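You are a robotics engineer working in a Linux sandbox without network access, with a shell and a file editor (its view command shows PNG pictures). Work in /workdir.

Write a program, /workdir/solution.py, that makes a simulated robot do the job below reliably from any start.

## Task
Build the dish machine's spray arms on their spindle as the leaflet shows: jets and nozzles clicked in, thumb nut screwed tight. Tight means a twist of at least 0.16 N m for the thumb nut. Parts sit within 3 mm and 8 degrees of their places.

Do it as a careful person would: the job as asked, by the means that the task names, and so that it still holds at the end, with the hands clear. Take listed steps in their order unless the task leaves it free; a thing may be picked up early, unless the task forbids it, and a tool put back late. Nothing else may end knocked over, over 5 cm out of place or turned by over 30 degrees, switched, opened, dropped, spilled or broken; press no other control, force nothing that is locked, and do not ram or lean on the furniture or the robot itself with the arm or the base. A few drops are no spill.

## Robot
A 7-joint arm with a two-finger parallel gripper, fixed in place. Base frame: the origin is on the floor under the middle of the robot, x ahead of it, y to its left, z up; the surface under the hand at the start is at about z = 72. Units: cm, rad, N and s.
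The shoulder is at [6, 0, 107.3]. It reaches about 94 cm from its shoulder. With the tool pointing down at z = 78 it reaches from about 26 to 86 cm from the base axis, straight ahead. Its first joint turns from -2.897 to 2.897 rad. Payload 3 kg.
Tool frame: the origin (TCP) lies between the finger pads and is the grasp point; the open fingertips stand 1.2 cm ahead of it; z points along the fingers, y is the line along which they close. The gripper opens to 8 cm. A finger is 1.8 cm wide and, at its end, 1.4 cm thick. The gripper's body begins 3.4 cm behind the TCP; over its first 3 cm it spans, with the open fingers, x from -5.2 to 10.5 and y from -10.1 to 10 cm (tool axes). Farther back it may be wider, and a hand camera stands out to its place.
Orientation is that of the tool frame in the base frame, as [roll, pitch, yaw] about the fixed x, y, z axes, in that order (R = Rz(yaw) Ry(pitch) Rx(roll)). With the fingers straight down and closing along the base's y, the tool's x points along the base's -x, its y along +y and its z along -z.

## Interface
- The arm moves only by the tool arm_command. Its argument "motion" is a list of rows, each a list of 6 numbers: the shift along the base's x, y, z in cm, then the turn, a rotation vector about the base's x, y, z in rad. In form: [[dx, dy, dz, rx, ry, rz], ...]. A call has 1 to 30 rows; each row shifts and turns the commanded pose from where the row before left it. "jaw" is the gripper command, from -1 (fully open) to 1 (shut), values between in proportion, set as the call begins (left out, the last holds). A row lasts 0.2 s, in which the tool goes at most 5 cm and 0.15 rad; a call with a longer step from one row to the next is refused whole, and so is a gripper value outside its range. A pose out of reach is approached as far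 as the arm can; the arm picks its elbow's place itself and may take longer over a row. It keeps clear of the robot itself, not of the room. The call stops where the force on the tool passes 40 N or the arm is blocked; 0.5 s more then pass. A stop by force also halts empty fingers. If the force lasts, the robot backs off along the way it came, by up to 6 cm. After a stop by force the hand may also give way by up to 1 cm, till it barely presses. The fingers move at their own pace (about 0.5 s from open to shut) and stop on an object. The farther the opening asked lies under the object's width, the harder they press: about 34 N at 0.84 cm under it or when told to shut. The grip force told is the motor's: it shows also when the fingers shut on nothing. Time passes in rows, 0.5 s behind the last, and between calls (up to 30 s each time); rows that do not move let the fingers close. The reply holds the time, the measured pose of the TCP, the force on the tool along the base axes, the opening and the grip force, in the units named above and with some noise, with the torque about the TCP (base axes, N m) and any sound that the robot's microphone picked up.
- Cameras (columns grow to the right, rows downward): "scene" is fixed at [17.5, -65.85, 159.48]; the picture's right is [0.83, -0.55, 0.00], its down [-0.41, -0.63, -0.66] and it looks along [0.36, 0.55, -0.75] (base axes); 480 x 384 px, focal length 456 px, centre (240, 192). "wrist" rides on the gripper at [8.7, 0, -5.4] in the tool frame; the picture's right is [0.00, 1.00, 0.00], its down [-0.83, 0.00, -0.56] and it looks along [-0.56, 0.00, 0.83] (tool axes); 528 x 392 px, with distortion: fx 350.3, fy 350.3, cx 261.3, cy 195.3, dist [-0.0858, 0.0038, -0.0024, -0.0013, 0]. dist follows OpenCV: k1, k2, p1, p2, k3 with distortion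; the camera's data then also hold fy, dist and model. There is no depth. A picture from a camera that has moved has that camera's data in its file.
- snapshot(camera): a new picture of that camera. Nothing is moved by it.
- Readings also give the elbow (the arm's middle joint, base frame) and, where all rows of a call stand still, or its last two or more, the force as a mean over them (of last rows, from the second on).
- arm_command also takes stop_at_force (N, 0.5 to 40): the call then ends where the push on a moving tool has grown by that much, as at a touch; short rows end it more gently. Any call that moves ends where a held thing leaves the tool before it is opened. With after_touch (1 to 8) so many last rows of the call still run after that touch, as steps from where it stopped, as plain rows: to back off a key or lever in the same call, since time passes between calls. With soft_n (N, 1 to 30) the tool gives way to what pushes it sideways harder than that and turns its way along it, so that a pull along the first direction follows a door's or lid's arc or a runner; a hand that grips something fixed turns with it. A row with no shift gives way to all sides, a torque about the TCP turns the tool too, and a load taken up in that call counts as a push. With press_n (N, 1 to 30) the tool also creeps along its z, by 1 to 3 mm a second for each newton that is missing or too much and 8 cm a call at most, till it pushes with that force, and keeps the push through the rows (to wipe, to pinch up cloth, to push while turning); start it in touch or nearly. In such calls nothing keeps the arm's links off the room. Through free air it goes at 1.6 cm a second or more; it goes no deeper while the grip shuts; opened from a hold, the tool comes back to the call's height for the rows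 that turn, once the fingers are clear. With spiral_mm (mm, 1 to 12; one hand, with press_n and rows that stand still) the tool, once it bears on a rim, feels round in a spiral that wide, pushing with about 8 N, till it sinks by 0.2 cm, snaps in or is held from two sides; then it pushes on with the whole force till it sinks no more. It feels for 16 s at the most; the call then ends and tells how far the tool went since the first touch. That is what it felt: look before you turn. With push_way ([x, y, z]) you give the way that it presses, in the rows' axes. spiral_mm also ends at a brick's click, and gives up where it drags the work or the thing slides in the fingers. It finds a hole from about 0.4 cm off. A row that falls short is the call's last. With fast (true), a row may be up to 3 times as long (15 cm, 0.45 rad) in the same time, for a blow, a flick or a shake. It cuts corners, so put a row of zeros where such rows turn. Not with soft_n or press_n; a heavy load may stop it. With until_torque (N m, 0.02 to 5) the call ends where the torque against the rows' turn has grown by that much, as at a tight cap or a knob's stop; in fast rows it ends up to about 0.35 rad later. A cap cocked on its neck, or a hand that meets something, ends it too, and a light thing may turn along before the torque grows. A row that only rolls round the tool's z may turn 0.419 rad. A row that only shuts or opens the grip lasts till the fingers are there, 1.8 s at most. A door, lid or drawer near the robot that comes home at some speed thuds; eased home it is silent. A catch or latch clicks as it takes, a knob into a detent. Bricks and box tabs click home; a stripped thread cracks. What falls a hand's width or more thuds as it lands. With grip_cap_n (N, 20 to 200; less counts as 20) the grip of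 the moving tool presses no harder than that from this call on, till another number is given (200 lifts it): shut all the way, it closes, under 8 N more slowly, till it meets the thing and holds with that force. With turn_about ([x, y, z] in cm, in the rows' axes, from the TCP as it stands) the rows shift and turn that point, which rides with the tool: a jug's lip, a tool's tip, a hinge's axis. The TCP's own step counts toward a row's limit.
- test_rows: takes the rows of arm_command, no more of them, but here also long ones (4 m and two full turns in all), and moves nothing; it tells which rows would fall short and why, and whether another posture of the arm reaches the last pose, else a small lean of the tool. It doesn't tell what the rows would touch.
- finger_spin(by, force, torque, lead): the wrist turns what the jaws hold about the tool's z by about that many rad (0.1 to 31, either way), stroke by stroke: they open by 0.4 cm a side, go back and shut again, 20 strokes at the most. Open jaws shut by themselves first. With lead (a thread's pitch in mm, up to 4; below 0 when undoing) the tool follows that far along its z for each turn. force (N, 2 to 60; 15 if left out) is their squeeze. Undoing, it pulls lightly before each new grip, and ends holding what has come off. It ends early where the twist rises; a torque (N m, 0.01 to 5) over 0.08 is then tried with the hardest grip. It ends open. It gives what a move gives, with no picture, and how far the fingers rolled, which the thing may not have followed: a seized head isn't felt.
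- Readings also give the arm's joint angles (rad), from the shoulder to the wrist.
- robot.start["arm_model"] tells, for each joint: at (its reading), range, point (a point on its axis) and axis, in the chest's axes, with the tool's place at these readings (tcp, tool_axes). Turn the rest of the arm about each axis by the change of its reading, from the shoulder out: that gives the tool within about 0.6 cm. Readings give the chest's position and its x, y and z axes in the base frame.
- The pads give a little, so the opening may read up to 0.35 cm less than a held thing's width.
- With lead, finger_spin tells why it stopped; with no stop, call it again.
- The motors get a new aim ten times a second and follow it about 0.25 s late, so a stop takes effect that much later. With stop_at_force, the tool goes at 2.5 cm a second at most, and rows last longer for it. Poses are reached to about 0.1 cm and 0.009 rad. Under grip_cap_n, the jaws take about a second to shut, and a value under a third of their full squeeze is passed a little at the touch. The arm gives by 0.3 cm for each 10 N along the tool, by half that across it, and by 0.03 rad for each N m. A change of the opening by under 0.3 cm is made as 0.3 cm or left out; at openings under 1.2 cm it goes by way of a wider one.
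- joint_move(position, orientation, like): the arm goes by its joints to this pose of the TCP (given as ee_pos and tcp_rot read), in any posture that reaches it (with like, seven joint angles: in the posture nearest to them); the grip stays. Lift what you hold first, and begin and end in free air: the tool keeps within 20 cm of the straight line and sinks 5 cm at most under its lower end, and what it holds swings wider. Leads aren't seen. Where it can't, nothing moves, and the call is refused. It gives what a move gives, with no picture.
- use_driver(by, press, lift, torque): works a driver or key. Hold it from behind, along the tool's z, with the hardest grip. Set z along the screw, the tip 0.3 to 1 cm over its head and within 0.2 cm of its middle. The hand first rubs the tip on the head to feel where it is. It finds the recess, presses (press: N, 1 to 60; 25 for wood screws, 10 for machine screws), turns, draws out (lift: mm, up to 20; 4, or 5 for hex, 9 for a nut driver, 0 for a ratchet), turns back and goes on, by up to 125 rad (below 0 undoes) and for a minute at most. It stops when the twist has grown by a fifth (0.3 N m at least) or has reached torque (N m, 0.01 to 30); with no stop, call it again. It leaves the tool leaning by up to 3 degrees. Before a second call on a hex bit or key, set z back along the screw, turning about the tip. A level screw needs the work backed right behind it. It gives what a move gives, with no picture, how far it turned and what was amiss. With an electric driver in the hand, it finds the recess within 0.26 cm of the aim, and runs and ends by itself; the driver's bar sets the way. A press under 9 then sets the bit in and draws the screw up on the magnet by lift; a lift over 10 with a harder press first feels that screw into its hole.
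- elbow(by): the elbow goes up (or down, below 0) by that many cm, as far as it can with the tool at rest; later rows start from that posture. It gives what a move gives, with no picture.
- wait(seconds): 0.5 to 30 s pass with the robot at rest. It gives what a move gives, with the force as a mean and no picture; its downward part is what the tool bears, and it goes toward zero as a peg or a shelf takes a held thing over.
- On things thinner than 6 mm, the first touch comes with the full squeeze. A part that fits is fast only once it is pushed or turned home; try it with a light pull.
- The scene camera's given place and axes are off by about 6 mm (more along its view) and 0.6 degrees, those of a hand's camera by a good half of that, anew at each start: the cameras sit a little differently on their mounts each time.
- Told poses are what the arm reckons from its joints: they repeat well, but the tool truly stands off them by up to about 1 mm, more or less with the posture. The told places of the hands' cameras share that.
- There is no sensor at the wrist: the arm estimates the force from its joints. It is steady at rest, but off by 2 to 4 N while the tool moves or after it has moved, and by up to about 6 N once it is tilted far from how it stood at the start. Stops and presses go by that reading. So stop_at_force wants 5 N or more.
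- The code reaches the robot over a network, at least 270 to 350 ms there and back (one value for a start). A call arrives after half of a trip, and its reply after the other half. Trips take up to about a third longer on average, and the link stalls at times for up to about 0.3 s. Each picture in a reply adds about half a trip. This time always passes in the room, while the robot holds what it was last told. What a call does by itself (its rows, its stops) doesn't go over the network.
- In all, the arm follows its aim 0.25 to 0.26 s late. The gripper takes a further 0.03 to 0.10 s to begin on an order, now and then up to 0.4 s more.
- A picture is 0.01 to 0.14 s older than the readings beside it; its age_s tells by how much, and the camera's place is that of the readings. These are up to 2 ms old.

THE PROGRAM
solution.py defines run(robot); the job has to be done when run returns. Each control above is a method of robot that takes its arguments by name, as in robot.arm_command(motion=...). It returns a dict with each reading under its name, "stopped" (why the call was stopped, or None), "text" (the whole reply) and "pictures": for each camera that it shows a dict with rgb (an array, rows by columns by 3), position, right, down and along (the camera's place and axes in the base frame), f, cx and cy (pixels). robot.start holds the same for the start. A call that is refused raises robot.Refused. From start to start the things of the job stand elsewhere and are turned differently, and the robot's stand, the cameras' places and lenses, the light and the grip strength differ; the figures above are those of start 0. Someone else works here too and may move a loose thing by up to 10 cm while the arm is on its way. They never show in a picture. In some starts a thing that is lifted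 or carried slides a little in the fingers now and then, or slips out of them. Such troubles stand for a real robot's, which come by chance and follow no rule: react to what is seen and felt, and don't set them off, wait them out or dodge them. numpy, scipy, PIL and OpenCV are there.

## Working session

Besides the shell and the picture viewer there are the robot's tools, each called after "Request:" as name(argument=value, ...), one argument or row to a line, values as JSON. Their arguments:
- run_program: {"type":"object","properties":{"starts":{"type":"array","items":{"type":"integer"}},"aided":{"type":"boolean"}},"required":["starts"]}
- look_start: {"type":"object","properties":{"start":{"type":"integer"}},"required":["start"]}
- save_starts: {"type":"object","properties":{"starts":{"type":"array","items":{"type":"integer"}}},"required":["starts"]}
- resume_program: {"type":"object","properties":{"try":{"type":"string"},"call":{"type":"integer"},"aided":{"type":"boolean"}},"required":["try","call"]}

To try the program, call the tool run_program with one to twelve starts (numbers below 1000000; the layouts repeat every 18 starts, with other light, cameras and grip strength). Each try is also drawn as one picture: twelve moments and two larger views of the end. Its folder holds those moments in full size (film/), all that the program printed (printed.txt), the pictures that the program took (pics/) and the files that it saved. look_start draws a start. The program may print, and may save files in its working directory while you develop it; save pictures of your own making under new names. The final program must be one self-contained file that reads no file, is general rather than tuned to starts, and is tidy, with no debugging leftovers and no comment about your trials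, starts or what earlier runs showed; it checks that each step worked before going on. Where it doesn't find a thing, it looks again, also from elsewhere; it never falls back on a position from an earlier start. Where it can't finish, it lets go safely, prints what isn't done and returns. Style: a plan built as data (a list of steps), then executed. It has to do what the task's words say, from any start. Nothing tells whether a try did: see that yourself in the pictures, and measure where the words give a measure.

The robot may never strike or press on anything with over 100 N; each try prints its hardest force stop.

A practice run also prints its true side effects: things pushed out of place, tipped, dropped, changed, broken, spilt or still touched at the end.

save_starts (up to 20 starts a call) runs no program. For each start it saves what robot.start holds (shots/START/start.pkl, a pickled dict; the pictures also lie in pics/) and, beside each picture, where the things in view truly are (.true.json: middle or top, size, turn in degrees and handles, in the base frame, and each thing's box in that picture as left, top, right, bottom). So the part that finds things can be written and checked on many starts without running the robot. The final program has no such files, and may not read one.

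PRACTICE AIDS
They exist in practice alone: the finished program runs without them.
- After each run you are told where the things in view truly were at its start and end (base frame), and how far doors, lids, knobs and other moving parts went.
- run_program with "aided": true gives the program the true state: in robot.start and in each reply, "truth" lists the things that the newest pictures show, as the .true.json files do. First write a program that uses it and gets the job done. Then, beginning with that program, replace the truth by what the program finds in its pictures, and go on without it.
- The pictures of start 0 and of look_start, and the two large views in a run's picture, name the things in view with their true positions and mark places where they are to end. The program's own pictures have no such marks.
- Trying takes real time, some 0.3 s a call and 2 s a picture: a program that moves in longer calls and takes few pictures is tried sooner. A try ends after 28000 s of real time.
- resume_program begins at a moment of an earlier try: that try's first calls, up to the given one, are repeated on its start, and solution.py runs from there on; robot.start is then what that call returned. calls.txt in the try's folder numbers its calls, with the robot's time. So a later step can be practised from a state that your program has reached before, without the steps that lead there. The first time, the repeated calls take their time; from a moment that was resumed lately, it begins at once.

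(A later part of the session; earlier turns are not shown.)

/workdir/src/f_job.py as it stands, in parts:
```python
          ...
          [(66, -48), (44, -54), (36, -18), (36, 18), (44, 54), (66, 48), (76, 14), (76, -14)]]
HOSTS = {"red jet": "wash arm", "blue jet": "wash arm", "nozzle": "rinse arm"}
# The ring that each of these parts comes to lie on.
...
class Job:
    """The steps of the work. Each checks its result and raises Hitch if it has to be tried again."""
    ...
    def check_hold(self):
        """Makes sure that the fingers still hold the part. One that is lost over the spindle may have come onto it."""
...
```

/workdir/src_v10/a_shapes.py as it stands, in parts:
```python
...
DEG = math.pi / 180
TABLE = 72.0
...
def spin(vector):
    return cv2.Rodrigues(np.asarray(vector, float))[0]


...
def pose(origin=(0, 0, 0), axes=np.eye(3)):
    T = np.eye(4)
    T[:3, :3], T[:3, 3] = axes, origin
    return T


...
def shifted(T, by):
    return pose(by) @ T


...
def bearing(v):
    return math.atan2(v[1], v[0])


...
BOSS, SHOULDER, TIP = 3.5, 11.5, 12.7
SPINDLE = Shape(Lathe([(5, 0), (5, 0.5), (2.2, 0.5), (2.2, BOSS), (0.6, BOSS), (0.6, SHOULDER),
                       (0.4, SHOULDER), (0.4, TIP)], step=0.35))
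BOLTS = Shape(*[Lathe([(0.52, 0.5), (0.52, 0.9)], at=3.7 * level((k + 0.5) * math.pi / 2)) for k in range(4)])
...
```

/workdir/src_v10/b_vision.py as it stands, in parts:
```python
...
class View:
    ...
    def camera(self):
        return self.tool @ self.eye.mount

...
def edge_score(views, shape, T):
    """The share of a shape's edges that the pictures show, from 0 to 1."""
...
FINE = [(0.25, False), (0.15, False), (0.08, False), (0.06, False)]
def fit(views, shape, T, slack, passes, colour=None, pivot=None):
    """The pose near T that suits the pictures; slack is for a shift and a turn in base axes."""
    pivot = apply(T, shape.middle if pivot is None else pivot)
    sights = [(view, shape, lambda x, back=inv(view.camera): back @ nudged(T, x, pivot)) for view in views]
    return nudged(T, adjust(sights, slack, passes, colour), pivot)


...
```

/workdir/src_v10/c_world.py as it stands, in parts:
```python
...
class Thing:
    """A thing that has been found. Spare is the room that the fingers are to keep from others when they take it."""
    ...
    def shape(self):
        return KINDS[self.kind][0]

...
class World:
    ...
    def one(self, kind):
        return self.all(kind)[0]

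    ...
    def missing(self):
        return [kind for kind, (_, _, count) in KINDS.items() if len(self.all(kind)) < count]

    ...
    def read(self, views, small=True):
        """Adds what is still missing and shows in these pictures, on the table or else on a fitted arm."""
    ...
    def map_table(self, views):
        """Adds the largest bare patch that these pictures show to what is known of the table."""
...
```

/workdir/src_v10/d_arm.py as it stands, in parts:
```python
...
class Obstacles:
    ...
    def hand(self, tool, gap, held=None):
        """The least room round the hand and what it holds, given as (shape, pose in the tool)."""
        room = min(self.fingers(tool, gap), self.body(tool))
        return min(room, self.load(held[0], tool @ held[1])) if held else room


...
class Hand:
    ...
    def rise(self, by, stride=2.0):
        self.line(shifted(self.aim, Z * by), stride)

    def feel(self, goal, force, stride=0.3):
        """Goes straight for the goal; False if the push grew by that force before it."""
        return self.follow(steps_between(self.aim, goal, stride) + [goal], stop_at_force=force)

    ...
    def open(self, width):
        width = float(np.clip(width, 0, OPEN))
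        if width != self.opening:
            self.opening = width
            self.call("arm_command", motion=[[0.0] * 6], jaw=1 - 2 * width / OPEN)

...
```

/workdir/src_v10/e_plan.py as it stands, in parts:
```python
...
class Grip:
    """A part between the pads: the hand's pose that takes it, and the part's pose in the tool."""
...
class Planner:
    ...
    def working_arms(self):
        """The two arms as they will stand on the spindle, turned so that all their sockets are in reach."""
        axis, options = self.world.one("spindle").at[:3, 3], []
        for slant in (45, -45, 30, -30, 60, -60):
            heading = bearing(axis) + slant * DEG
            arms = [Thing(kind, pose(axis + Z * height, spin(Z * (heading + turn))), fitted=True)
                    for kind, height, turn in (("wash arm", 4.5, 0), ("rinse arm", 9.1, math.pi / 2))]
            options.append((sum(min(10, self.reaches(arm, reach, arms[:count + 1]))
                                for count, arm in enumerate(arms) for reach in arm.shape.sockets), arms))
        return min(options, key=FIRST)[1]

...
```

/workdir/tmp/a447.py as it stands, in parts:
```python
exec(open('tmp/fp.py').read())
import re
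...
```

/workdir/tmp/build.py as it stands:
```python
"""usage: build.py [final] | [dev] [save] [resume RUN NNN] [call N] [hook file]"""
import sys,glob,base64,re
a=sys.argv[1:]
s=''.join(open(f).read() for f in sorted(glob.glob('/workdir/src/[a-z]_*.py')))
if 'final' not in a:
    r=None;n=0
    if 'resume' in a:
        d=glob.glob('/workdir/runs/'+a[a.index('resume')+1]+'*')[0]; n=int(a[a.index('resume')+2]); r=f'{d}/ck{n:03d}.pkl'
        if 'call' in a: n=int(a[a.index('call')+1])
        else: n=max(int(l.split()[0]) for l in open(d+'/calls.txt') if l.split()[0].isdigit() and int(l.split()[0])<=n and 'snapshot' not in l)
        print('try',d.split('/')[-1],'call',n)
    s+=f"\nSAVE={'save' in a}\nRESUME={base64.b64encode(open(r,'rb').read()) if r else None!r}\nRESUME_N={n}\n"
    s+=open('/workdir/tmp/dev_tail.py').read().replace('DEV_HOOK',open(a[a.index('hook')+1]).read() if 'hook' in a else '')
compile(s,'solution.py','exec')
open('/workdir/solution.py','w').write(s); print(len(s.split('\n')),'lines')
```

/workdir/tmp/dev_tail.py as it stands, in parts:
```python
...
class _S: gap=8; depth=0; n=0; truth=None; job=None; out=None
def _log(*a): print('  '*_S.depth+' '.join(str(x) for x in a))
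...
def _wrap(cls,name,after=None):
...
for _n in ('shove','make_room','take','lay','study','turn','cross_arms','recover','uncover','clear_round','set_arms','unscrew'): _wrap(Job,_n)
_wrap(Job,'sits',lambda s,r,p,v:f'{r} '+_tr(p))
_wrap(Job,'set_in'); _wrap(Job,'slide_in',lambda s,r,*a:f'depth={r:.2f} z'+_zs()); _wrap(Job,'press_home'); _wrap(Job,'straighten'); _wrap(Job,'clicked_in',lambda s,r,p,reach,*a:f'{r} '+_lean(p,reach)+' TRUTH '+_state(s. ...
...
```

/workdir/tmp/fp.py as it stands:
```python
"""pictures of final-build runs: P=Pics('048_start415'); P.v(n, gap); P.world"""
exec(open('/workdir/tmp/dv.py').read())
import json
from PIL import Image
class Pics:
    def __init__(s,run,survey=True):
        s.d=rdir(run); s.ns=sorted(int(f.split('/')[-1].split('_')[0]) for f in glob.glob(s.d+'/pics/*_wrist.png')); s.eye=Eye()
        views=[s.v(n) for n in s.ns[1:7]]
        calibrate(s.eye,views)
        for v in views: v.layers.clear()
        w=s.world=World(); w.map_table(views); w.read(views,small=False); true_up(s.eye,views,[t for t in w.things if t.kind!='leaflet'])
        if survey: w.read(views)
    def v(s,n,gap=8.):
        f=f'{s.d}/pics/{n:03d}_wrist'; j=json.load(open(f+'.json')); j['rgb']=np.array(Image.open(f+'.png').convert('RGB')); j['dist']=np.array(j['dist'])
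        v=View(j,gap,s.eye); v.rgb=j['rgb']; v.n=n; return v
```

```bash
cd /workdir && export OMP_NUM_THREADS=1 OPENBLAS_NUM_THREADS=1 && grep -n "class Grip" -A12 src/e_plan.py && cat > tmp/ck454.py <<'EOF'
exec(open('tmp/fp.py').read())
P=Pics('063_start454',True); w=P.world
sp=w.one('spindle')
views=[P.v(n) for n in P.ns[7:9]]
fits=[fit(views,SPINDLE,pose((*sp.at[:2,3],TABLE+up)),[0.5,0.5,0.15,1e-3,1e-3,1e-3],[(0.4,False)]+FINE) for up in (0,.2,-.2)]
at=max(fits,key=lambda a:edge_score(views,SPINDLE,a)); print(at[:3,3],edge_score(views,SPINDLE,at))
def on(h,hd=0): return pose((*at[:2,3],h),spin(Z*hd))
upright = bearing(w.one("leaflet").at[:3, 1])
heading = max(upright + np.arange(-44, 45) * DEG, key=lambda h: edge_score(views, BOLTS, on(TABLE, h)))
print(heading/DEG)
sp.at=on(TABLE,heading)
washer=w.one('washer')
w.things=[t for t in w.things if t.kind in('spindle','leaflet','rack','nut','washer')]
z=TABLE+BOSS
for k,hd in (('bearing',0),('wash arm',heading),('spacer',0),('rinse arm',heading+math.pi/2)):
    t=Thing(k,on(z,hd),0.8,True,None,z); w.things.append(t); z+=t.shape.high[2]
    for r in t.shape.sockets:
        kind='nozzle' if k=='rinse arm' else 'red jet' if abs(r)>10 else 'blue jet'
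        w.things.append(Thing(kind,t.at@pose((r,0,t.shape.seat)),0.8,True,t))
w.map_table([P.v(n) for n in P.ns[7:60] if P.v(n).camera[2,3]>92])
ghosts=[Thing(k,on(TABLE+h,heading+t),fitted=True) for k,h,t in (('wash arm',4.5,math.pi/4),('rinse arm',9.1,3*math.pi/4))]
aim=pose([61.51, -6.06, 84.83],Rotation.from_euler('xyz',[-3.135, 0.011, -1.571]).as_matrix())
held=Grip(washer,aim,inv(aim)@on(84.0),3.0)
st=dict(world=w,ahead=bearing(at[:3,3]),held=held,standing=None,heading=heading,ghosts=ghosts,searches=0,misses=0)
class Pk(pickle.Pickler):
    def reducer_override(s,o):
        if type(o).__name__ in('Thing','World','Grip','Eye'): return (dict,(),None,None,iter([('__cls',type(o).__name__)]+list(o.__dict__.items())))
        return NotImplemented
f=open(P.d+'/ck549.pkl','wb'); Pk(f).dump((16,st,P.eye,aim,0.0)); f.close()
print(w.missing(), len(w.bare), [(t.kind,t.middle) for t in w.things if t.kind=='nut'])
EOF
cat > tmp/hk22.py <<'EOF'
for _n in ('check_bed','make_bed','confirm','let_down'): _wrap(Job,_n)
_th=Job.thread
def thread(self,kind):
    if self.held and not getattr(_S,'once',0):
        _S.once=1; self.check_hold()
    return _th(self,kind)
Job.thread=thread
EOF
python tmp/ck454.py && python tmp/build.py dev resume 063_start454 549 hook tmp/hk22.py
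```

```text
14:class Grip:
15-    """A part between the pads: the hand's pose that takes it, and the part's pose in the tool."""
16-    part: Thing
17-    tool: np.ndarray
18-    hold: np.ndarray
19-    width: float
20-    cost: float = 0.0
21-    opening: float = OPEN
22-
23-
24-def hand_pitch(hold):
25-    """The pitch that the hand has while a part held like this stands upright."""
26-    return math.atan2(-hold[0, 2], -hold[2, 2])
[61.431 -6.048 72.062] 0.6310411270093534
89.3007405265494
[] 8734 [('nut', array([ 52.039, -32.181,  74.527]))]
try 063_start454 call 549
2629 lines
```

Request:
resume_program(
  try="063_start454",
  call=549,
)

```text
start 454: the program ran to its end; ended at 1347 s after 46 calls; force stops 0; side effects: wa nut is still touched; picture: runs/065_start454/film.png
truly, at the start (base frame, cm): arm bearing middle [56.8, 21.1, 74.4], turned 101.0 degrees; wash arm middle [68.5, 20.0, 73.2], turned -90.0 degrees; arm spacer middle [51.5, -5.0, 73.1], turned 7.0 degrees; rinse arm middle [69.6, -42.7, 73.0], turned -102.0 degrees; thrust washer middle [60.2, -38.3, 74.8], turned -88.0 degrees; red jet middle [76.0, 14.8, 73.0], turned 166.0 degrees; blue jet middle [42.1, 11.6, 73.0], turned -48.0 degrees; blue jet middle [44.4, 24.8, 73.0], turned -64.0 degrees; red jet middle [77.0, -6.1, 73.0], turned 13.0 degrees; rinse nozzle middle [50.5, 3.1, 72.7], turned 129.0 degrees; rinse nozzle middle [65.3, -5.7, 73.3], turned 131.0 degrees; rinse nozzle middle [48.6, -41.1, 72.7], turned 179.0 degrees; rinse nozzle middle [50.5, -24.8, 72.7], turned 164.0 degrees; thumb nut middle [52.0, -32.1, 74.7], turned 40.0 degrees; jet rack middle [58.5, 18.1, 73.2], turned -90.0 degrees
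truly, at the end (base frame, cm): wash arm middle [61.4, -6.0, 77.7], turned -90.0 degrees; arm spacer middle [61.5, -5.9, 80.0], turned 64.0 degrees; rinse arm middle [61.5, -5.9, 82.1], turned 2.0 degrees; thrust washer middle [61.5, -5.9, 83.3], turned -13.0 degrees; red jet middle [61.3, -18.5, 78.6], turned -29.0 degrees; blue jet middle [61.5, 0.5, 78.6], turned 169.0 degrees; blue jet middle [61.4, -12.5, 78.6], turned 180.0 degrees; red jet middle [61.5, 6.5, 78.6], turned 160.0 degrees; rinse nozzle middle [56.0, -6.2, 82.8], turned -40.0 degrees; rinse nozzle middle [72.5, -5.5, 83.0], turned -30.0 degrees; rinse nozzle middle [50.5, -6.4, 82.9], turned 144.0 degrees; thumb nut middle [61.4, -6.0, 87.8], turned 78.0 degrees; jet rack middle [58.5, 18.1, 73.2], turned -90.0 degrees; spray arm leaflet middle [91.8, -4.7, 85.3], turned -91.0 degrees; nozzle rack middle [57.3, -34.3, 73.3], turned -88.0 degrees
    if self.sits(ring, [view], [shown]):
       ~~~~~~~~~^^^^^^^^^^^^^^^^^^^^^^^
  File "solution.py", line 2522, in g
    if after: _log('=',name,after(self,r,*a),f'({_time.process_time()-t:.1f}s)')
                            ~~~~~^^^^^^^^^^^
TypeError: <lambda>() takes 4 positional arguments but 5 were given
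```

```bash
cd /workdir && sed -i "s/_wrap(Job,'sits',lambda s,r,p,v:/_wrap(Job,'sits',lambda s,r,p,*v:/" tmp/dev_tail.py && cut -c1-200 runs/065_start454/log.txt | head -24 && python tmp/build.py dev resume 063_start454 549 hook tmp/hk22.py
```

```text
===== step 16 washer on the spindle after call 549 cpu=0
> thread washer
  > make_bed washer
  > slip_on washer
    > lay
      = spot [ 42.   -40.    73.32] head=60 pitch=0 (0.6s)
      #550 arm_co {'motion': 21} t=1255.4 p=[41.94, -39.92, 76.92] F=[-1.1, 0.8, 0.6] gap=2.81   
      #551 arm_co {'motion': 3} t=1256.8 p=[42.04, -40.06, 77.3] F=[-0.9, -0.8, 1.3] gap=2.81   
        #552 snapshot
        = look_at_hold o=[0.01 0.06 1.33] pitch=1.6 y=-0.00 washer@[ 41.96 -40.03  76.2 ] tilt=1 s=0.52 (0.2s)
      #553 arm_co {'motion': 3} t=1259.0 p=[42.0, -40.03, 75.33] F=[-0.5, 1.7, 3.1] gap=2.81   
      #554 arm_co {'motion': 11, 'stop_at_force': np.int64(6)} t=1262.0 p=[42.06, -40.03, 73.42] F=[0.1, 1.4, 2.4] gap=2.81   
      #555 arm_co {'motion': 1, 'jaw': np.float64(-0.05)} t=1263.0 p=[42.03, -40.02, 73.4] F=[-0.3, 1.1, 0.1] gap=4.22   
      #556 arm_co {'motion': 5} t=1264.9 p=[42.02, -40.11, 79.41] F=[0.0, 1.5, 0.3] gap=4.22   
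    > take washer@[ 42.02 -39.97  72.2 ] tilt=0 s=0.52
        = plan_grip [ 42.02 -39.97  73.34] head=75 pitch=0 o=[-0.   -0.    1.34] pitch=-0.0 y=-0.00 c=2.0 w=3.0 op=4.5 (0.5s)
      #557 arm_co {'motion': 7} t=1267.7 p=[42.01, -40.02, 83.3] F=[-0.9, 1.4, -1.8] gap=4.22   
      #558 arm_co {'motion': 1, 'jaw': np.float64(-0.12)} t=1269.2 p=[42.02, -40.02, 83.3] F=[-1.0, 1.4, -1.8] gap=4.51   
      #559 snapshot
      = follow_arms wash arm s=0.00 yaw=89.3; rinse arm s=0.00 yaw=179.3 (0.0s)
      = recognise True washer@[ 42.   -39.94  72.21] tilt=1 s=0.87 (0.3s)
        = plan_grip [ 41.99 -39.93  73.35] head=45 pitch=-0 o=[-0.   -0.    1.34] pitch=-0.8 y=0.00 c=3.2 w=3.0 op=4.5 (0.3s)
      #560 arm_co {'motion': 11} t=1273.5 p=[42.06, -39.9, 76.85] F=[-1.9, 0.9, 1.5] gap=4.51   
      #561 snapshot
try 063_start454 call 549
2629 lines
```

Request:
resume_program(
  try="063_start454",
  call=549,
)

```text
start 454: the program ran to its end; ended at 1591 s after 73 calls; force stops 0; side effects: none; picture: runs/066_start454/film.png
truly, at the start (base frame, cm): arm bearing middle [56.8, 21.1, 74.4], turned 101.0 degrees; wash arm middle [68.5, 20.0, 73.2], turned -90.0 degrees; arm spacer middle [51.5, -5.0, 73.1], turned 7.0 degrees; rinse arm middle [69.6, -42.7, 73.0], turned -102.0 degrees; thrust washer middle [60.2, -38.3, 74.8], turned -88.0 degrees; red jet middle [76.0, 14.8, 73.0], turned 166.0 degrees; blue jet middle [42.1, 11.6, 73.0], turned -48.0 degrees; blue jet middle [44.4, 24.8, 73.0], turned -64.0 degrees; red jet middle [77.0, -6.1, 73.0], turned 13.0 degrees; rinse nozzle middle [50.5, 3.1, 72.7], turned 129.0 degrees; rinse nozzle middle [65.3, -5.7, 73.3], turned 131.0 degrees; rinse nozzle middle [48.6, -41.1, 72.7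], turned 179.0 degrees; rinse nozzle middle [50.5, -24.8, 72.7], turned 164.0 degrees; thumb nut middle [52.0, -32.1, 74.7], turned 40.0 degrees; jet rack middle [58.5, 18.1, 73.2], turned -90.0 degrees
truly, at the end (base frame, cm): wash arm middle [61.4, -6.0, 77.7], turned -90.0 degrees; arm spacer middle [61.5, -5.9, 80.0], turned 64.0 degrees; rinse arm middle [61.5, -5.9, 82.1], turned 2.0 degrees; thrust washer middle [61.5, -6.0, 83.3], turned -21.0 degrees; red jet middle [61.3, -18.5, 78.6], turned -29.0 degrees; blue jet middle [61.5, 0.5, 78.6], turned 169.0 degrees; blue jet middle [61.4, -12.5, 78.6], turned 180.0 degrees; red jet middle [61.5, 6.5, 78.6], turned 160.0 degrees; rinse nozzle middle [67.0, -5.7, 82.9], turned 74.0 degrees; rinse nozzle middle [56.0, -6.2, 82.8], turned -40.0 degrees; rinse nozzle middle [72.5, -5.5, 83.0], turned -30.0 degrees; rinse nozzle middle [50.5, -6.4, 82.9], turned 144.0 degrees; thumb nut middle [61.5, -6.0, 84.4], turned 80.0 degrees; jet rack middle [58.5, 18.1, 73.2], turned -90.0 degrees; spray arm leaflet middle [91.8, -4.7, 85.3], turned -91.0 degrees
Hitch: there is no way to grip the washer
The spray arms are built.
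```

```bash
cd /workdir && cut -c1-190 runs/066_start454/log.txt | head -40; sed -n 545,552p runs/066_start454/calls.txt; tail -5 tmp/hk22.py
```

```text
===== step 16 washer on the spindle after call 549 cpu=1
> thread washer
  > make_bed washer
  > slip_on washer
    > lay
      = spot [ 42.   -40.    73.32] head=60 pitch=0 (0.6s)
      #550 arm_co {'motion': 21} t=1255.5 p=[41.97, -39.97, 76.9] F=[-1.7, 1.0, 1.6] gap=2.81   
      #551 arm_co {'motion': 3} t=1256.9 p=[41.98, -39.97, 77.32] F=[-1.0, -0.3, 1.7] gap=2.81   
        #552 snapshot
        = look_at_hold o=[0.01 0.06 1.32] pitch=1.6 y=-0.01 washer@[ 41.91 -39.94  76.22] tilt=1 s=0.51 (0.2s)
      #553 arm_co {'motion': 3} t=1259.2 p=[41.99, -39.95, 75.4] F=[0.1, 1.7, 2.4] gap=2.81   
      #554 arm_co {'motion': 11, 'stop_at_force': np.int64(6)} t=1262.3 p=[41.99, -40.02, 73.41] F=[0.5, 1.1, 1.3] gap=2.81   
      #555 arm_co {'motion': 1, 'jaw': np.float64(-0.05)} t=1263.3 p=[41.99, -40.01, 73.41] F=[0.5, 1.0, 0.0] gap=4.22   
      #556 arm_co {'motion': 5} t=1265.2 p=[41.96, -39.98, 79.4] F=[-0.7, 0.7, 0.4] gap=4.22   
    > take washer@[ 41.96 -39.95  72.2 ] tilt=0 s=0.51
        = plan_grip [ 41.96 -39.95  73.34] head=75 pitch=-0 o=[0.   0.   1.34] pitch=0.0 y=-0.00 c=2.0 w=3.0 op=4.5 (0.8s)
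      #557 arm_co {'motion': 7} t=1268.2 p=[41.96, -39.95, 83.39] F=[-0.8, 0.1, 1.4] gap=4.22   
      #558 arm_co {'motion': 1, 'jaw': np.float64(-0.12)} t=1269.8 p=[41.96, -39.95, 83.39] F=[-0.6, 0.2, 1.2] gap=4.51   
      #559 snapshot
      = follow_arms wash arm s=0.00 yaw=89.3; rinse arm s=0.00 yaw=179.3 (0.0s)
      = recognise True washer@[ 42.   -39.92  72.21] tilt=1 s=0.87 (0.3s)
        = plan_grip [ 41.99 -39.92  73.35] head=75 pitch=-0 o=[-0.    0.    1.34] pitch=-0.7 y=0.00 c=2.1 w=3.0 op=4.5 (0.5s)
      #560 arm_co {'motion': 6} t=1273.3 p=[41.97, -39.91, 76.88] F=[-1.2, 1.1, 1.3] gap=4.51   
      #561 snapshot
      = follow_arms wash arm s=0.00 yaw=89.3; rinse arm s=0.00 yaw=179.3 (0.0s)
      = recognise True washer@[ 42.01 -39.88  72.12] tilt=1 s=0.87 (0.3s)
        = plan_grip None (0.4s)
      !! HITCH take there is no way to grip the washer
    !! HITCH slip_on there is no way to grip the washer
  !! HITCH thread there is no way to grip the washer
> recover there is no way to grip the washer
Hitch: there is no way to grip the washer
  #562 arm_co {'motion': 4} t=1276.3 p=[41.97, -39.93, 80.85] F=[-2.0, -0.3, -1.1] gap=4.51   
===== step 16 washer on the spindle after call 562 cpu=4
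> thread washer
  > make_bed washer
  > slip_on washer
    > take washer@[ 42.01 -39.88  72.12] tilt=1 s=0.87
        = plan_grip None (0.4s)
      > uncover washer@[ 42.01 -39.88  72.12] tilt=1 s=0.87
545 1242.3 s arm_command
546 1242.7 s snapshot
547 1244.7 s arm_command
548 1246.3 s arm_command
549 1249.6 s arm_command
550 1255.5 s arm_command
551 1256.9 s arm_command
552 1257.2 s snapshot
def thread(self,kind):
    if self.held and not getattr(_S,'once',0):
        _S.once=1; self.check_hold()
    return _th(self,kind)
Job.thread=thread
```

```bash
cd /workdir && cut -c1-170 runs/066_start454/log.txt | sed -n 40,62p; cat > tmp/hk22.py <<'EOF'
for _n in ('check_bed','make_bed','confirm','let_down'): _wrap(Job,_n)
_fi=Job.feel_in
_S.dropped=set()
def feel_in(self,tool,depth,enough):
    kind=self.held.part.kind
    if kind not in _S.dropped:
        _S.dropped.add(kind); _log('TEST: letting go of',kind)
        self.hand.feel(shifted(tool,0.1*Z),8,0.2)
        self.hand.open(self.held.width+1.0)
        if kind!='nut': self.hand.feel(shifted(tool,-depth*Z),8,0.2)
        else: self.hand.rise(2.5)
        self.hand.open(0)
        self.check_hold()
    return _fi(self,tool,depth,enough)
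Job.feel_in=feel_in
EOF
python tmp/build.py dev resume 066_start454 562 hook tmp/hk22.py
```

```text
      > uncover washer@[ 42.01 -39.88  72.12] tilt=1 s=0.87
        = plan_grip None (0.4s)
      > study washer@[ 42.01 -39.88  72.12] tilt=1 s=0.87
        #563 arm_co {'motion': 5} t=1279.1 p=[41.93, -40.36, 84.56] F=[-0.2, 1.3, 0.3] gap=4.51   
        #564 arm_co {'motion': 1, 'jaw': np.float64(-1.0)} t=1280.5 p=[41.93, -40.36, 84.55] F=[0.0, 1.2, 0.5] gap=8.01   
        #565 snapshot
        #566 arm_co {'motion': 22} t=1286.5 p=[41.73, -39.48, 84.62] F=[-0.1, 1.6, 0.0] gap=8.01   
        #567 snapshot
        #568 arm_co {'motion': 15} t=1291.1 p=[42.48, -39.43, 84.56] F=[-1.9, 1.7, -0.1] gap=8.01   
        #569 elbow {'by': np.float64(4.94)} t=1293.0 p=[42.49, -39.44, 84.57] F=[0.1, 0.4, 1.7] gap=8.01   
        #570 arm_co {'motion': 3} t=1294.4 p=[42.41, -39.48, 84.58] F=[-0.4, 0.0, 0.7] gap=8.01   
        #571 snapshot
        = recognise True washer@[ 41.98 -39.94  72.32] tilt=2 s=0.87 (0.6s)
        = plan_grip [ 41.98 -39.94  73.46] head=-45 pitch=-0 o=[-0.01 -0.    1.34] pitch=-2.0 y=-0.00 c=2.1 w=3.0 op=4.5 (0.7s)
      #572 arm_co {'motion': 1, 'jaw': np.float64(-0.12)} t=1297.5 p=[42.41, -39.48, 84.58] F=[-0.4, -0.1, 0.6] gap=4.51   
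      #573 arm_co {'motion': 17} t=1301.9 p=[42.04, -39.91, 83.45] F=[-1.5, 0.5, 0.9] gap=4.51   
      #574 snapshot
      = follow_arms wash arm s=0.00 yaw=89.3; rinse arm s=0.00 yaw=179.3 (0.0s)
      = recognise True washer@[ 41.95 -39.94  72.19] tilt=2 s=0.87 (0.2s)
        = plan_grip [ 41.96 -39.93  73.33] head=-60 pitch=-0 o=[-0.01  0.    1.34] pitch=-1.6 y=0.00 c=2.6 w=3.0 op=4.5 (0.2s)
      #575 arm_co {'motion': 8} t=1305.4 p=[41.96, -39.86, 76.84] F=[-1.8, 0.0, 1.3] gap=4.51   
      #576 snapshot
      = follow_arms wash arm s=0.00 yaw=89.3; rinse arm s=0.00 yaw=179.3 (0.0s)
try 066_start454 call 562
2637 lines
```

Request:
resume_program(
  try="066_start454",
  call=562,
)

```text
start 454: the program ran to its end; ended at 1885 s after 206 calls; force stops 0; side effects: none; picture: runs/067_start454/film.png
truly, at the start (base frame, cm): arm bearing middle [56.8, 21.1, 74.4], turned 101.0 degrees; wash arm middle [68.5, 20.0, 73.2], turned -90.0 degrees; arm spacer middle [51.5, -5.0, 73.1], turned 7.0 degrees; rinse arm middle [69.6, -42.7, 73.0], turned -102.0 degrees; thrust washer middle [60.2, -38.3, 74.8], turned -88.0 degrees; red jet middle [76.0, 14.8, 73.0], turned 166.0 degrees; blue jet middle [42.1, 11.6, 73.0], turned -48.0 degrees; blue jet middle [44.4, 24.8, 73.0], turned -64.0 degrees; red jet middle [77.0, -6.1, 73.0], turned 13.0 degrees; rinse nozzle middle [50.5, 3.1, 72.7], turned 129.0 degrees; rinse nozzle middle [65.3, -5.7, 73.3], turned 131.0 degrees; rinse nozzle middle [48.6, -41.1, 72.7], turned 179.0 degrees; rinse nozzle middle [50.5, -24.8, 72.7], turned 164.0 degrees; thumb nut middle [52.0, -32.1, 74.7], turned 40.0 degrees; jet rack middle [58.5, 18.1, 73.2], turned -90.0 degrees
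truly, at the end (base frame, cm): wash arm middle [61.4, -6.0, 77.7], turned -90.0 degrees; arm spacer middle [61.5, -5.9, 80.0], turned 64.0 degrees; rinse arm middle [61.5, -5.9, 82.1], turned 2.0 degrees; thrust washer middle [61.4, -6.0, 83.3], turned -11.0 degrees; red jet middle [61.3, -18.5, 78.6], turned -29.0 degrees; blue jet middle [61.5, 0.5, 78.6], turned 169.0 degrees; blue jet middle [61.4, -12.5, 78.6], turned 180.0 degrees; red jet middle [61.5, 6.5, 78.6], turned 160.0 degrees; rinse nozzle middle [67.0, -5.7, 82.9], turned 74.0 degrees; rinse nozzle middle [56.0, -6.2, 82.8], turned -40.0 degrees; rinse nozzle middle [72.5, -5.5, 83.0], turned -30.0 degrees; rinse nozzle middle [50.5, -6.4, 82.9], turned 144.0 degrees; thumb nut middle [61.5, -6.0, 84.4], turned 60.0 degrees; jet rack middle [58.5, 18.1, 73.2], turned -90.0 degrees; spray arm leaflet middle [91.8, -4.7, 85.3], turned -91.0 degrees; nozzle rack middle [57.3, -34.3, 73.3], turned -88.0 degrees
Hitch: the nut has slipped out of the fingers
Hitch: the nut did not run down tight
Hitch: the arm did not get through: stopped in row 4: the held thing left the tool; the commanded pose is now 
Hitch: the arm did not get through: stopped in row 5: the held thing left the tool; the commanded pose is now 
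Hitch: the arm did not get through: stopped in row 4: the held thing left the tool; the commanded pose is now 
Hitch: the arm did not get through: stopped in row 4: the held thing left the tool; the commanded pose is now 
Hitch: the arm did not get through: stopped in row 4: the held thing left the tool; the commanded pose is now 
Hitch: the arm did not get through: stopped in row 4: the held thing left the tool; the commanded pose is now 
Not done: thumb nut screwed tight; arms still crossed
```

```bash
cd /workdir && grep -n "TEST" runs/067_start454/log.txt; awk '/TEST/{f=1} f' runs/067_start454/log.txt | cut -c1-215 | grep -v "follow_arms" | head -150
```

```text
46:    TEST: letting go of washer
104:  TEST: letting go of nut
    TEST: letting go of washer
    #586 arm_co {'motion': 3, 'stop_at_force': np.int64(8)} t=1323.5 p=[61.5, -6.16, 86.15] F=[-0.8, 0.1, 0.4] gap=2.82   
    #587 arm_co {'motion': 1, 'jaw': np.float64(0.0)} t=1324.7 p=[61.49, -6.13, 86.16] F=[-1.1, 0.6, -1.0] gap=4.01   
    #588 arm_co {'motion': 10, 'stop_at_force': np.int64(8)} t=1327.5 p=[61.49, -6.14, 84.42] F=[-1.7, 0.2, 1.8] gap=4.01   
    #589 arm_co {'motion': 1, 'jaw': np.float64(1.0)} t=1328.8 p=[61.51, -6.14, 84.43] F=[-1.5, 0.5, 1.4] gap=2.82   
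    #590 arm_co {'motion': 2, 'stop_at_force': np.int64(8)} t=1330.0 p=[61.51, -6.14, 84.43] F=[-1.4, 0.6, 1.5] gap=2.82   
    > let_down
      #591 arm_co {'motion': 1, 'jaw': np.float64(-0.05)} t=1331.3 p=[61.51, -6.14, 84.43] F=[-2.3, 0.8, 1.3] gap=4.22   
    #592 arm_co {'motion': 4} t=1332.9 p=[61.49, -6.14, 89.04] F=[0.3, 1.6, 1.3] gap=4.22   
  > confirm washer@[61.43 -6.05 83.3 ] tilt=0 s=0.58
    #593 arm_co {'motion': 1, 'jaw': np.float64(-1.0)} t=1334.2 p=[61.49, -6.14, 89.05] F=[0.5, 1.8, 1.1] gap=8.01   
    #594 snapshot
      = sits True washer@[61.43 -6.05 83.3 ] tilt=0 s=0.75 (0.3s)
===== step 17 thumb nut screwed tight after call 594 cpu=6
> screw
  > make_bed nut
  > take nut@[ 52.04 -32.18  74.53] tilt=2 s=0.72
      = plan_grip [ 52.03 -32.19  75.27] head=-90 pitch=-0 o=[0.03 0.   1.54] pitch=1.8 y=-0.00 c=0.8 w=3.4 op=4.9 (0.9s)
    > study nut@[ 52.04 -32.18  74.53] tilt=2 s=0.72
      #595 arm_co {'motion': 14} t=1339.8 p=[51.74, -31.76, 86.96] F=[0.1, -0.4, -0.3] gap=8.01   
      #596 snapshot
      #597 arm_co {'motion': 22} t=1345.8 p=[51.76, -32.75, 87.01] F=[-2.6, 0.2, -0.6] gap=8.01   
      #598 snapshot
      #599 arm_co {'motion': 15} t=1350.4 p=[52.49, -32.59, 86.98] F=[-1.7, 0.3, 1.5] gap=8.01   
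      #600 snapshot
      = recognise True nut@[ 52.   -32.07  74.69] tilt=2 s=0.72 (1.1s)
      = plan_grip [ 51.99 -32.08  75.43] head=150 pitch=-0 o=[-0.03 -0.    1.54] pitch=-1.8 y=0.00 c=0.8 w=3.4 op=4.9 (0.7s)
    #601 arm_co {'motion': 1, 'jaw': np.float64(-0.23)} t=1354.0 p=[52.5, -32.59, 86.99] F=[-1.8, 0.2, 1.6] gap=4.9   
    #602 arm_co {'motion': 5} t=1355.9 p=[52.01, -32.25, 85.44] F=[-0.2, 1.1, 0.7] gap=4.9   
    #603 snapshot
    = recognise True nut@[ 51.9  -32.05  74.54] tilt=2 s=0.75 (0.3s)
      = plan_grip [ 51.88 -32.05  75.52] head=150 pitch=-0 o=[ 0.03 -0.    1.78] pitch=1.9 y=0.00 c=1.2 w=3.4 op=4.9 (0.4s)
    #604 arm_co {'motion': 6} t=1359.2 p=[51.94, -32.17, 79.08] F=[-1.1, 0.4, 0.6] gap=4.9   
    #605 snapshot
    = recognise True nut@[ 51.84 -32.01  74.43] tilt=1 s=0.80 (0.6s)
      = plan_grip [ 51.83 -32.01  75.65] head=150 pitch=-0 o=[ 0.01 -0.    2.02] pitch=0.5 y=0.00 c=1.5 w=3.4 op=4.9 (0.4s)
    #606 arm_co {'motion': 3} t=1362.2 p=[51.87, -32.1, 78.69] F=[-1.8, -0.2, 0.7] gap=4.9   
    #607 arm_co {'motion': 12, 'stop_at_force': np.int64(8)} t=1365.4 p=[51.87, -32.06, 75.6] F=[-1.0, -1.1, -0.2] gap=4.9   
    #608 arm_co {'motion': 1, 'jaw': np.float64(1.0)} t=1367.2 p=[51.86, -32.07, 75.62] F=[-1.4, -1.2, -0.2] gap=3.3   
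    #609 arm_co {'motion': 7} t=1369.4 p=[51.85, -32.03, 80.58] F=[0.5, 1.2, -0.2] gap=3.3   
      #610 snapshot
      = look_at_hold o=[-0.06  0.    1.93] pitch=-0.1 y=-0.00 nut@[ 51.79 -32.02  79.44] tilt=0 s=0.77 (0.3s)
  > over_tip
    > check_bed
      #611 arm_co {'motion': 16} t=1374.5 p=[61.47, -6.12, 88.78] F=[0.7, -0.5, 0.0] gap=3.3   
        #612 snapshot
        = look_at_hold o=[-0.06  0.01  1.93] pitch=-0.2 y=-0.01 nut@[61.4  -6.1  87.65] tilt=0 s=0.76 (0.3s)
        = sits True washer@[61.43 -6.05 83.3 ] tilt=0 s=0.64 (0.2s)
    #613 arm_co {'motion': 3} t=1376.9 p=[61.47, -6.12, 88.76] F=[0.7, -0.4, 0.0] gap=3.3   
      #614 snapshot
      = look_at_hold o=[-0.06  0.01  1.93] pitch=-0.2 y=-0.01 nut@[61.41 -6.11 87.65] tilt=0 s=0.76 (0.3s)
    #615 arm_co {'motion': 4} t=1379.4 p=[61.47, -6.13, 87.79] F=[-0.7, -0.8, 0.6] gap=3.3   
    #616 arm_co {'motion': 4} t=1381.0 p=[61.43, -5.99, 87.18] F=[-0.2, 0.1, 0.2] gap=3.28   
    = over_tip [61.46 -6.03 86.63] head=173 pitch=-0 ERR [-0.03  0.04  0.55] (1.1s)
  TEST: letting go of nut
  #617 arm_co {'motion': 4, 'stop_at_force': np.int64(8)} t=1382.7 p=[61.51, -6.03, 86.71] F=[0.0, 1.2, 0.3] gap=3.28   
  #618 arm_co {'motion': 1, 'jaw': np.float64(-0.1)} t=1383.9 p=[61.51, -6.03, 86.72] F=[-0.1, 1.2, 1.1] gap=4.39   
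  #619 arm_co {'motion': 4} t=1385.6 p=[61.47, -6.01, 89.19] F=[-1.4, 0.9, -0.4] gap=4.39   
  #620 arm_co {'motion': 1, 'jaw': np.float64(1.0)} t=1386.8 p=[61.47, -6.01, 89.18] F=[-1.1, 1.1, -0.4] gap=0.0   
  #621 arm_co {'motion': 1, 'jaw': np.float64(-0.15)} t=1388.0 p=[61.47, -6.01, 89.18] F=[-1.2, 1.2, -0.3] gap=4.64   
  !! HITCH screw the nut has slipped out of the fingers
> recover the nut has slipped out of the fingers
Hitch: the nut has slipped out of the fingers
  #622 arm_co {'motion': 4} t=1389.7 p=[61.5, -5.94, 93.18] F=[-1.0, -0.8, 1.6] gap=4.64   
===== step 17 thumb nut screwed tight after call 622 cpu=13
> screw
  > make_bed nut
  > take nut@[61.44 -6.05 85.2 ] tilt=0 s=0.76
      = plan_grip [61.43 -6.05 85.7 ] head=165 pitch=-0 o=[0.  0.  1.3] pitch=-0.0 y=0.00 c=0.3 w=3.4 op=4.9 (0.4s)
    > study nut@[61.44 -6.05 85.2 ] tilt=0 s=0.76
      #623 arm_co {'motion': 6} t=1392.3 p=[62.01, -6.12, 97.63] F=[-1.1, -0.9, 1.6] gap=4.64   
      #624 arm_co {'motion': 1, 'jaw': np.float64(-1.0)} t=1393.5 p=[62.01, -6.12, 97.64] F=[-1.2, -0.9, 1.4] gap=8.01   
      #625 snapshot
      #626 arm_co {'motion': 22} t=1399.6 p=[61.26, -6.47, 97.66] F=[-0.9, 0.3, 0.5] gap=8.01   
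      #627 snapshot
      #628 arm_co {'motion': 22} t=1405.6 p=[61.23, -5.58, 97.65] F=[-0.2, 1.1, 2.9] gap=8.01   
      #629 snapshot
      = recognise True nut@[61.47 -5.98 85.1 ] tilt=1 s=0.80 (0.9s)
      = plan_grip [61.47 -5.98 85.6 ] head=-75 pitch=-0 o=[ 0.01 -0.    1.3 ] pitch=0.4 y=0.00 c=0.4 w=3.4 op=4.9 (0.3s)
    #630 arm_co {'motion': 1, 'jaw': np.float64(-0.23)} t=1408.7 p=[61.23, -5.58, 97.65] F=[-0.3, 1.1, 3.0] gap=4.9   
    #631 arm_co {'motion': 6} t=1410.8 p=[61.5, -5.92, 95.61] F=[-1.2, -0.5, 0.4] gap=4.9   
    #632 snapshot
    = recognise True nut@[61.49 -6.05 85.01] tilt=2 s=0.80 (0.4s)
      = plan_grip [61.49 -6.05 85.51] head=-75 pitch=0 o=[ 0.02 -0.    1.3 ] pitch=1.2 y=0.00 c=0.6 w=3.4 op=4.9 (0.6s)
    #633 arm_co {'motion': 6} t=1414.7 p=[61.52, -6.06, 89.02] F=[-1.4, -0.5, -1.9] gap=4.9   
    #634 snapshot
    = recognise True nut@[61.51 -6.1  84.93] tilt=0 s=0.80 (0.6s)
      = plan_grip [61.5  -6.1  85.43] head=-75 pitch=-0 o=[ 0.  -0.   1.3] pitch=0.2 y=0.00 c=0.4 w=3.4 op=4.9 (0.4s)
    #635 arm_co {'motion': 3} t=1417.8 p=[61.49, -6.03, 88.44] F=[-0.6, 0.2, -0.7] gap=4.9   
    #636 arm_co {'motion': 12, 'stop_at_force': np.int64(8)} t=1421.1 p=[61.52, -6.17, 85.44] F=[-0.2, 1.3, 1.2] gap=4.9   
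    #637 arm_co {'motion': 1, 'jaw': np.float64(1.0)} t=1422.8 p=[61.54, -6.18, 85.47] F=[-0.3, -0.1, 1.7] gap=3.26   
    #638 arm_co {'motion': 7} t=1425.0 p=[61.49, -6.17, 90.46] F=[-1.4, 2.3, -0.7] gap=3.26   
      #639 snapshot
      = look_at_hold o=[ 0.09 -0.    1.35] pitch=0.3 y=0.00 nut@[61.43 -6.11 89.9 ] tilt=1 s=0.75 (0.3s)
  > over_tip
    > check_bed
      #640 arm_co {'motion': 5} t=1427.9 p=[61.49, -6.16, 88.27] F=[-0.7, 1.9, -0.8] gap=3.26   
        #641 snapshot
        = look_at_hold o=[ 0.09 -0.01  1.35] pitch=0.2 y=0.00 nut@[61.47 -6.09 87.71] tilt=0 s=0.72 (0.3s)
        = sits True washer@[61.43 -6.05 83.3 ] tilt=0 s=0.73 (0.2s)
    #642 arm_co {'motion': 3} t=1430.3 p=[61.5, -6.16, 88.28] F=[-0.7, 1.9, -0.8] gap=3.26   
      #643 snapshot
      = look_at_hold o=[ 0.09 -0.01  1.35] pitch=0.2 y=0.00 nut@[61.47 -6.09 87.72] tilt=0 s=0.72 (0.5s)
    #644 arm_co {'motion': 3} t=1432.7 p=[61.53, -6.19, 87.26] F=[-2.5, 1.5, -0.3] gap=3.26   
    #645 arm_co {'motion': 4} t=1434.4 p=[61.47, -6.17, 86.54] F=[-2.1, 1.2, 1.0] gap=3.26   
    = over_tip [61.48 -6.13 86.05] head=-76 pitch=0 ERR [-0.01 -0.04  0.49] (1.2s)
  #646 arm_co {'motion': 8, 'stop_at_force': np.int64(8)} t=1436.6 p=[61.52, -6.14, 85.59] F=[-1.1, 1.2, 1.5] gap=3.26  stopped in row 7 
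  #647 finger {'by': np.int64(31), 'force': np.int64(15), 'torque': np.float64(0.3), 'lead': np.float64(1.25)} t=1498.7 p=[61.57, -5.95, 85.98] F=[0.5, 0.8, 1.4] gap=5.07 M=[-0.28, 0.22, 0.13]  ['fingers rolled: 16.
  #648 finger {'by': np.int64(31), 'force': np.int64(15), 'torque': np.float64(0.3), 'lead': np.float64(1.25)} t=1560.9 p=[61.52, -5.99, 86.35] F=[0.9, 1.1, 0.7] gap=5.05 M=[-0.18, 0.14, 0.02]  ['fingers rolled: 15.
  #649 finger {'by': np.int64(31), 'force': np.int64(15), 'torque': np.float64(0.3), 'lead': np.float64(1.25)} t=1631.6 p=[61.4, -5.47, 86.39] F=[-1.2, 1.7, 0.6] gap=0.0 M=[-0.28, 0.11, 0.01] the grip shut on nothin
  #650 arm_co {'motion': 4} t=1633.3 p=[61.42, -5.42, 90.43] F=[-0.8, -1.1, 0.6] gap=0.0   
  #651 arm_co {'motion': 1, 'jaw': np.float64(-1.0)} t=1634.7 p=[61.41, -5.42, 90.42] F=[-0.7, -0.9, 0.6] gap=8.01   
  > unscrew Grip(part=Thing(kind='nut', at=array([[ 1.  ,  0.  ,  0.  , 61.43],
       [ 0.  ,  1.  ,  0.  , -6.05],
       [ 0.  ,  0.  ,  1.  , 83.5 ],
       [ 0.  ,  0.  ,  0.  ,  1.  ]]), score=np.float64(0.7183592673021596), fitted=True, host=None, rest=72.0, studied=True, spare=0.12), tool=array([[-0.26,  0.97, -0.  , 61.5 ],
       [ 0.97,  0.26, -0.  , -6.1 ],
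       [ 0.  , -0.  , -1.  , 85.43],
       [ 0.  ,  0.  ,  0.  ,  1.  ]]), hold=array([[-0.25,  0.97, -0.  ,  0.09],
       [ 0.97,  0.25,  0.  , -0.01],
       [ 0.01, -0.  , -1.  ,  1.35],
       [ 0.  ,  0.  ,  0.  ,  1.  ]]), width=3.4, cost=np.float64(0.3632789874772702), opening=4.9)
    #652 arm_co {'motion': 5} t=1636.6 p=[61.4, -5.42, 89.44] F=[-0.5, 1.3, 2.5] gap=8.01   
    #653 arm_co {'motion': 1, 'jaw': np.float64(-0.23)} t=1637.8 p=[61.41, -5.42, 89.45] F=[-0.6, 1.3, 2.6] gap=4.9   
    #654 arm_co {'motion': 11, 'stop_at_force': np.int64(8)} t=1640.9 p=[61.42, -5.44, 86.46] F=[-1.3, 1.0, 1.7] gap=4.9   
    #655 finger {'by': np.int64(-31), 'force': np.int64(15), 'torque': np.float64(0.6), 'lead': np.float64(-1.25)} t=1645.1 p=[61.41, -5.44, 86.44] F=[-1.2, 0.9, 1.9] gap=0.0 M=[-0.15, 0.12, 0.07] the jaws are shut,
    #656 arm_co {'motion': 11, 'stop_at_force': np.int64(12)} t=1648.1 p=[61.42, -5.4, 89.46] F=[0.2, -0.4, 0.2] gap=0.0   
  !! HITCH screw the nut did not run down tight
> recover the nut did not run down tight
Hitch: the nut did not run down tight
  #657 arm_co {'motion': 1, 'jaw': np.float64(-0.15)} t=1649.6 p=[61.42, -5.41, 89.45] F=[0.4, -0.4, 0.2] gap=4.57   
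  #658 arm_co {'motion': 4} t=1651.2 p=[61.42, -5.42, 93.4] F=[-2.0, 2.4, -0.9] gap=4.57   
===== step 17 thumb nut screwed tight after call 658 cpu=20
> screw
  > make_bed nut
  > take nut@[61.44 -6.05 85.2 ] tilt=0 s=0.72
      = plan_grip [61.43 -6.05 85.7 ] head=-15 pitch=-0 o=[0.  0.  1.3] pitch=-0.0 y=0.00 c=0.3 w=3.4 op=4.9 (0.4s)
    > study nut@[61.44 -6.05 85.2 ] tilt=0 s=0.72
      #659 arm_co {'motion': 7} t=1654.0 p=[60.93, -6.08, 97.6] F=[-2.7, 0.5, 0.1] gap=4.57   
      #660 arm_co {'motion': 1, 'jaw': np.float64(-1.0)} t=1655.3 p=[60.93, -6.08, 97.59] F=[-2.6, 0.4, 0.1] gap=7.97   
      #661 snapshot
      #662 arm_co {'motion': 15} t=1659.9 p=[61.44, -6.68, 97.63] F=[-2.0, -0.6, 0.2] gap=7.97   
      #663 snapshot
      #664 arm_co {'motion': 15} t=1664.5 p=[62.06, -6.18, 97.61] F=[-1.1, 0.9, 0.1] gap=7.97   
      #665 snapshot
      = recognise True nut@[61.49 -6.   84.38] tilt=1 s=0.74 (1.1s)
      = plan_grip [61.49 -6.   84.88] head=135 pitch=0 o=[0.01 0.   1.3 ] pitch=0.3 y=-0.00 c=0.4 w=3.4 op=4.9 (0.5s)
    #666 arm_co {'motion': 1, 'jaw': np.float64(-0.23)} t=1667.9 p=[62.06, -6.18, 97.61] F=[-1.1, 0.9, 0.2] gap=4.86   
    #667 arm_co {'motion': 11} t=1671.0 p=[61.58, -6.03, 94.89] F=[0.2, 1.7, 1.4] gap=4.86   
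    #668 snapshot
```

```bash
cd /workdir && grep -h "finger {" runs/067_start454/log.txt | cut -c1-700; echo; grep -h -B1 "finger {" runs/066_start454/log.txt | cut -c1-700; echo; awk '/#668/{f=1} f' runs/067_start454/log.txt | cut -c1-215 | grep -v "follow_arms" | head -24
```

```text
  #647 finger {'by': np.int64(31), 'force': np.int64(15), 'torque': np.float64(0.3), 'lead': np.float64(1.25)} t=1498.7 p=[61.57, -5.95, 85.98] F=[0.5, 0.8, 1.4] gap=5.07 M=[-0.28, 0.22, 0.13]  ['fingers rolled: 16.93', 'strokes: 6']
  #648 finger {'by': np.int64(31), 'force': np.int64(15), 'torque': np.float64(0.3), 'lead': np.float64(1.25)} t=1560.9 p=[61.52, -5.99, 86.35] F=[0.9, 1.1, 0.7] gap=5.05 M=[-0.18, 0.14, 0.02]  ['fingers rolled: 15.708', 'strokes: 6']
  #649 finger {'by': np.int64(31), 'force': np.int64(15), 'torque': np.float64(0.3), 'lead': np.float64(1.25)} t=1631.6 p=[61.4, -5.47, 86.39] F=[-1.2, 1.7, 0.6] gap=0.0 M=[-0.28, 0.11, 0.01] the grip shut on nothing ['fingers rolled: 10.629', 'strokes: 5']
    #655 finger {'by': np.int64(-31), 'force': np.int64(15), 'torque': np.float64(0.6), 'lead': np.float64(-1.25)} t=1645.1 p=[61.41, -5.44, 86.44] F=[-1.2, 0.9, 1.9] gap=0.0 M=[-0.15, 0.12, 0.07] the jaws are shut, and hold nothing ['fingers rolled: 0.0', 'strokes: 0']

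  #614 arm_co {'motion': 8, 'stop_at_force': np.int64(8)} t=1388.8 p=[61.54, -6.03, 86.0] F=[-2.5, 2.1, 0.1] gap=3.25  stopped in row 8 
  #615 finger {'by': np.int64(31), 'force': np.int64(15), 'torque': np.float64(0.3), 'lead': np.float64(1.25)} t=1451.8 p=[61.5, -6.04, 86.39] F=[1.2, -1.8, -0.7] gap=5.05 M=[0.15, 0.34, 0.01]  ['fingers rolled: 17.279', 'strokes: 7']
  #616 finger {'by': np.int64(31), 'force': np.int64(15), 'torque': np.float64(0.3), 'lead': np.float64(1.25)} t=1515.3 p=[61.5, -6.0, 86.35] F=[-0.5, -1.0, 0.6] gap=5.05 M=[0.05, 0.16, 0.07]  ['fingers rolled: 10.472', 'strokes: 6']
  #617 finger {'by': np.int64(31), 'force': np.int64(15), 'torque': np.float64(0.3), 'lead': np.float64(1.25)} t=1583.7 p=[61.51, -6.06, 86.37] F=[-1.6, -0.6, 0.8] gap=5.03 M=[0.01, 0.02, 0.07] the twist at the wrist rose to the torque asked for ['fingers rolled: 11.851', 'strokes: 8']

    #668 snapshot
      = plan_grip [61.49 -6.   84.88] head=135 pitch=0 o=[0.01 0.   1.3 ] pitch=0.3 y=-0.00 c=0.4 w=3.4 op=4.9 (0.5s)
    #669 arm_co {'motion': 6} t=1674.3 p=[61.63, -6.06, 88.37] F=[-0.2, 0.0, 1.0] gap=4.86   
    #670 snapshot
      = plan_grip [61.49 -6.   84.88] head=135 pitch=0 o=[0.01 0.   1.3 ] pitch=0.3 y=-0.00 c=0.4 w=3.4 op=4.9 (0.5s)
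    #671 arm_co {'motion': 3} t=1677.1 p=[61.63, -6.04, 87.85] F=[-0.3, -1.1, 1.3] gap=4.86   
    #672 arm_co {'motion': 11, 'stop_at_force': np.int64(8)} t=1680.1 p=[61.53, -6.01, 84.88] F=[-1.2, 0.6, -0.3] gap=4.86   
    #673 arm_co {'motion': 1, 'jaw': np.float64(1.0)} t=1682.0 p=[61.52, -6.01, 84.89] F=[-1.8, 0.9, 2.2] gap=3.26   
    #674 arm_co {'motion': 7} t=1683.6 p=[61.53, -6.02, 88.78] F=[-1.1, -1.2, -0.5] gap=0.0  stopped in row 4: the held thing left the tool; the commanded pose is now the measured one 
    !! HITCH take the arm did not get through: stopped in row 4: the held thing left the tool; the commanded pose is now the measured one
  !! HITCH screw the arm did not get through: stopped in row 4: the held thing left the tool; the commanded pose is now the measured one
> recover the arm did not get through: stopped in row 4: the held thing left the tool; the commanded pose is now the measured one
Hitch: the arm did not get through: stopped in row 4: the held thing left the tool; the commanded pose is now the measured one
  #675 arm_co {'motion': 1, 'jaw': np.float64(-0.15)} t=1685.0 p=[61.53, -6.02, 88.8] F=[-1.1, -1.4, -0.6] gap=4.56   
  #676 arm_co {'motion': 4} t=1686.6 p=[61.51, -6.02, 92.79] F=[0.4, -1.5, 1.1] gap=4.56   
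===== step 17 thumb nut screwed tight after call 676 cpu=24
> screw
  > make_bed nut
  > take nut@[61.44 -6.05 85.2 ] tilt=0 s=0.74
      = plan_grip [61.43 -6.05 85.7 ] head=120 pitch=-0 o=[ 0.  -0.   1.3] pitch=-0.0 y=0.00 c=0.3 w=3.4 op=4.9 (0.4s)
    > study nut@[61.44 -6.05 85.2 ] tilt=0 s=0.74
      #677 arm_co {'motion': 12} t=1690.5 p=[61.99, -6.13, 97.68] F=[-3.2, -0.9, 0.3] gap=4.56   
      #678 arm_co {'motion': 1, 'jaw': np.float64(-1.0)} t=1691.7 p=[61.99, -6.12, 97.67] F=[-3.0, -0.9, 0.5] gap=7.96   
      #679 snapshot
```

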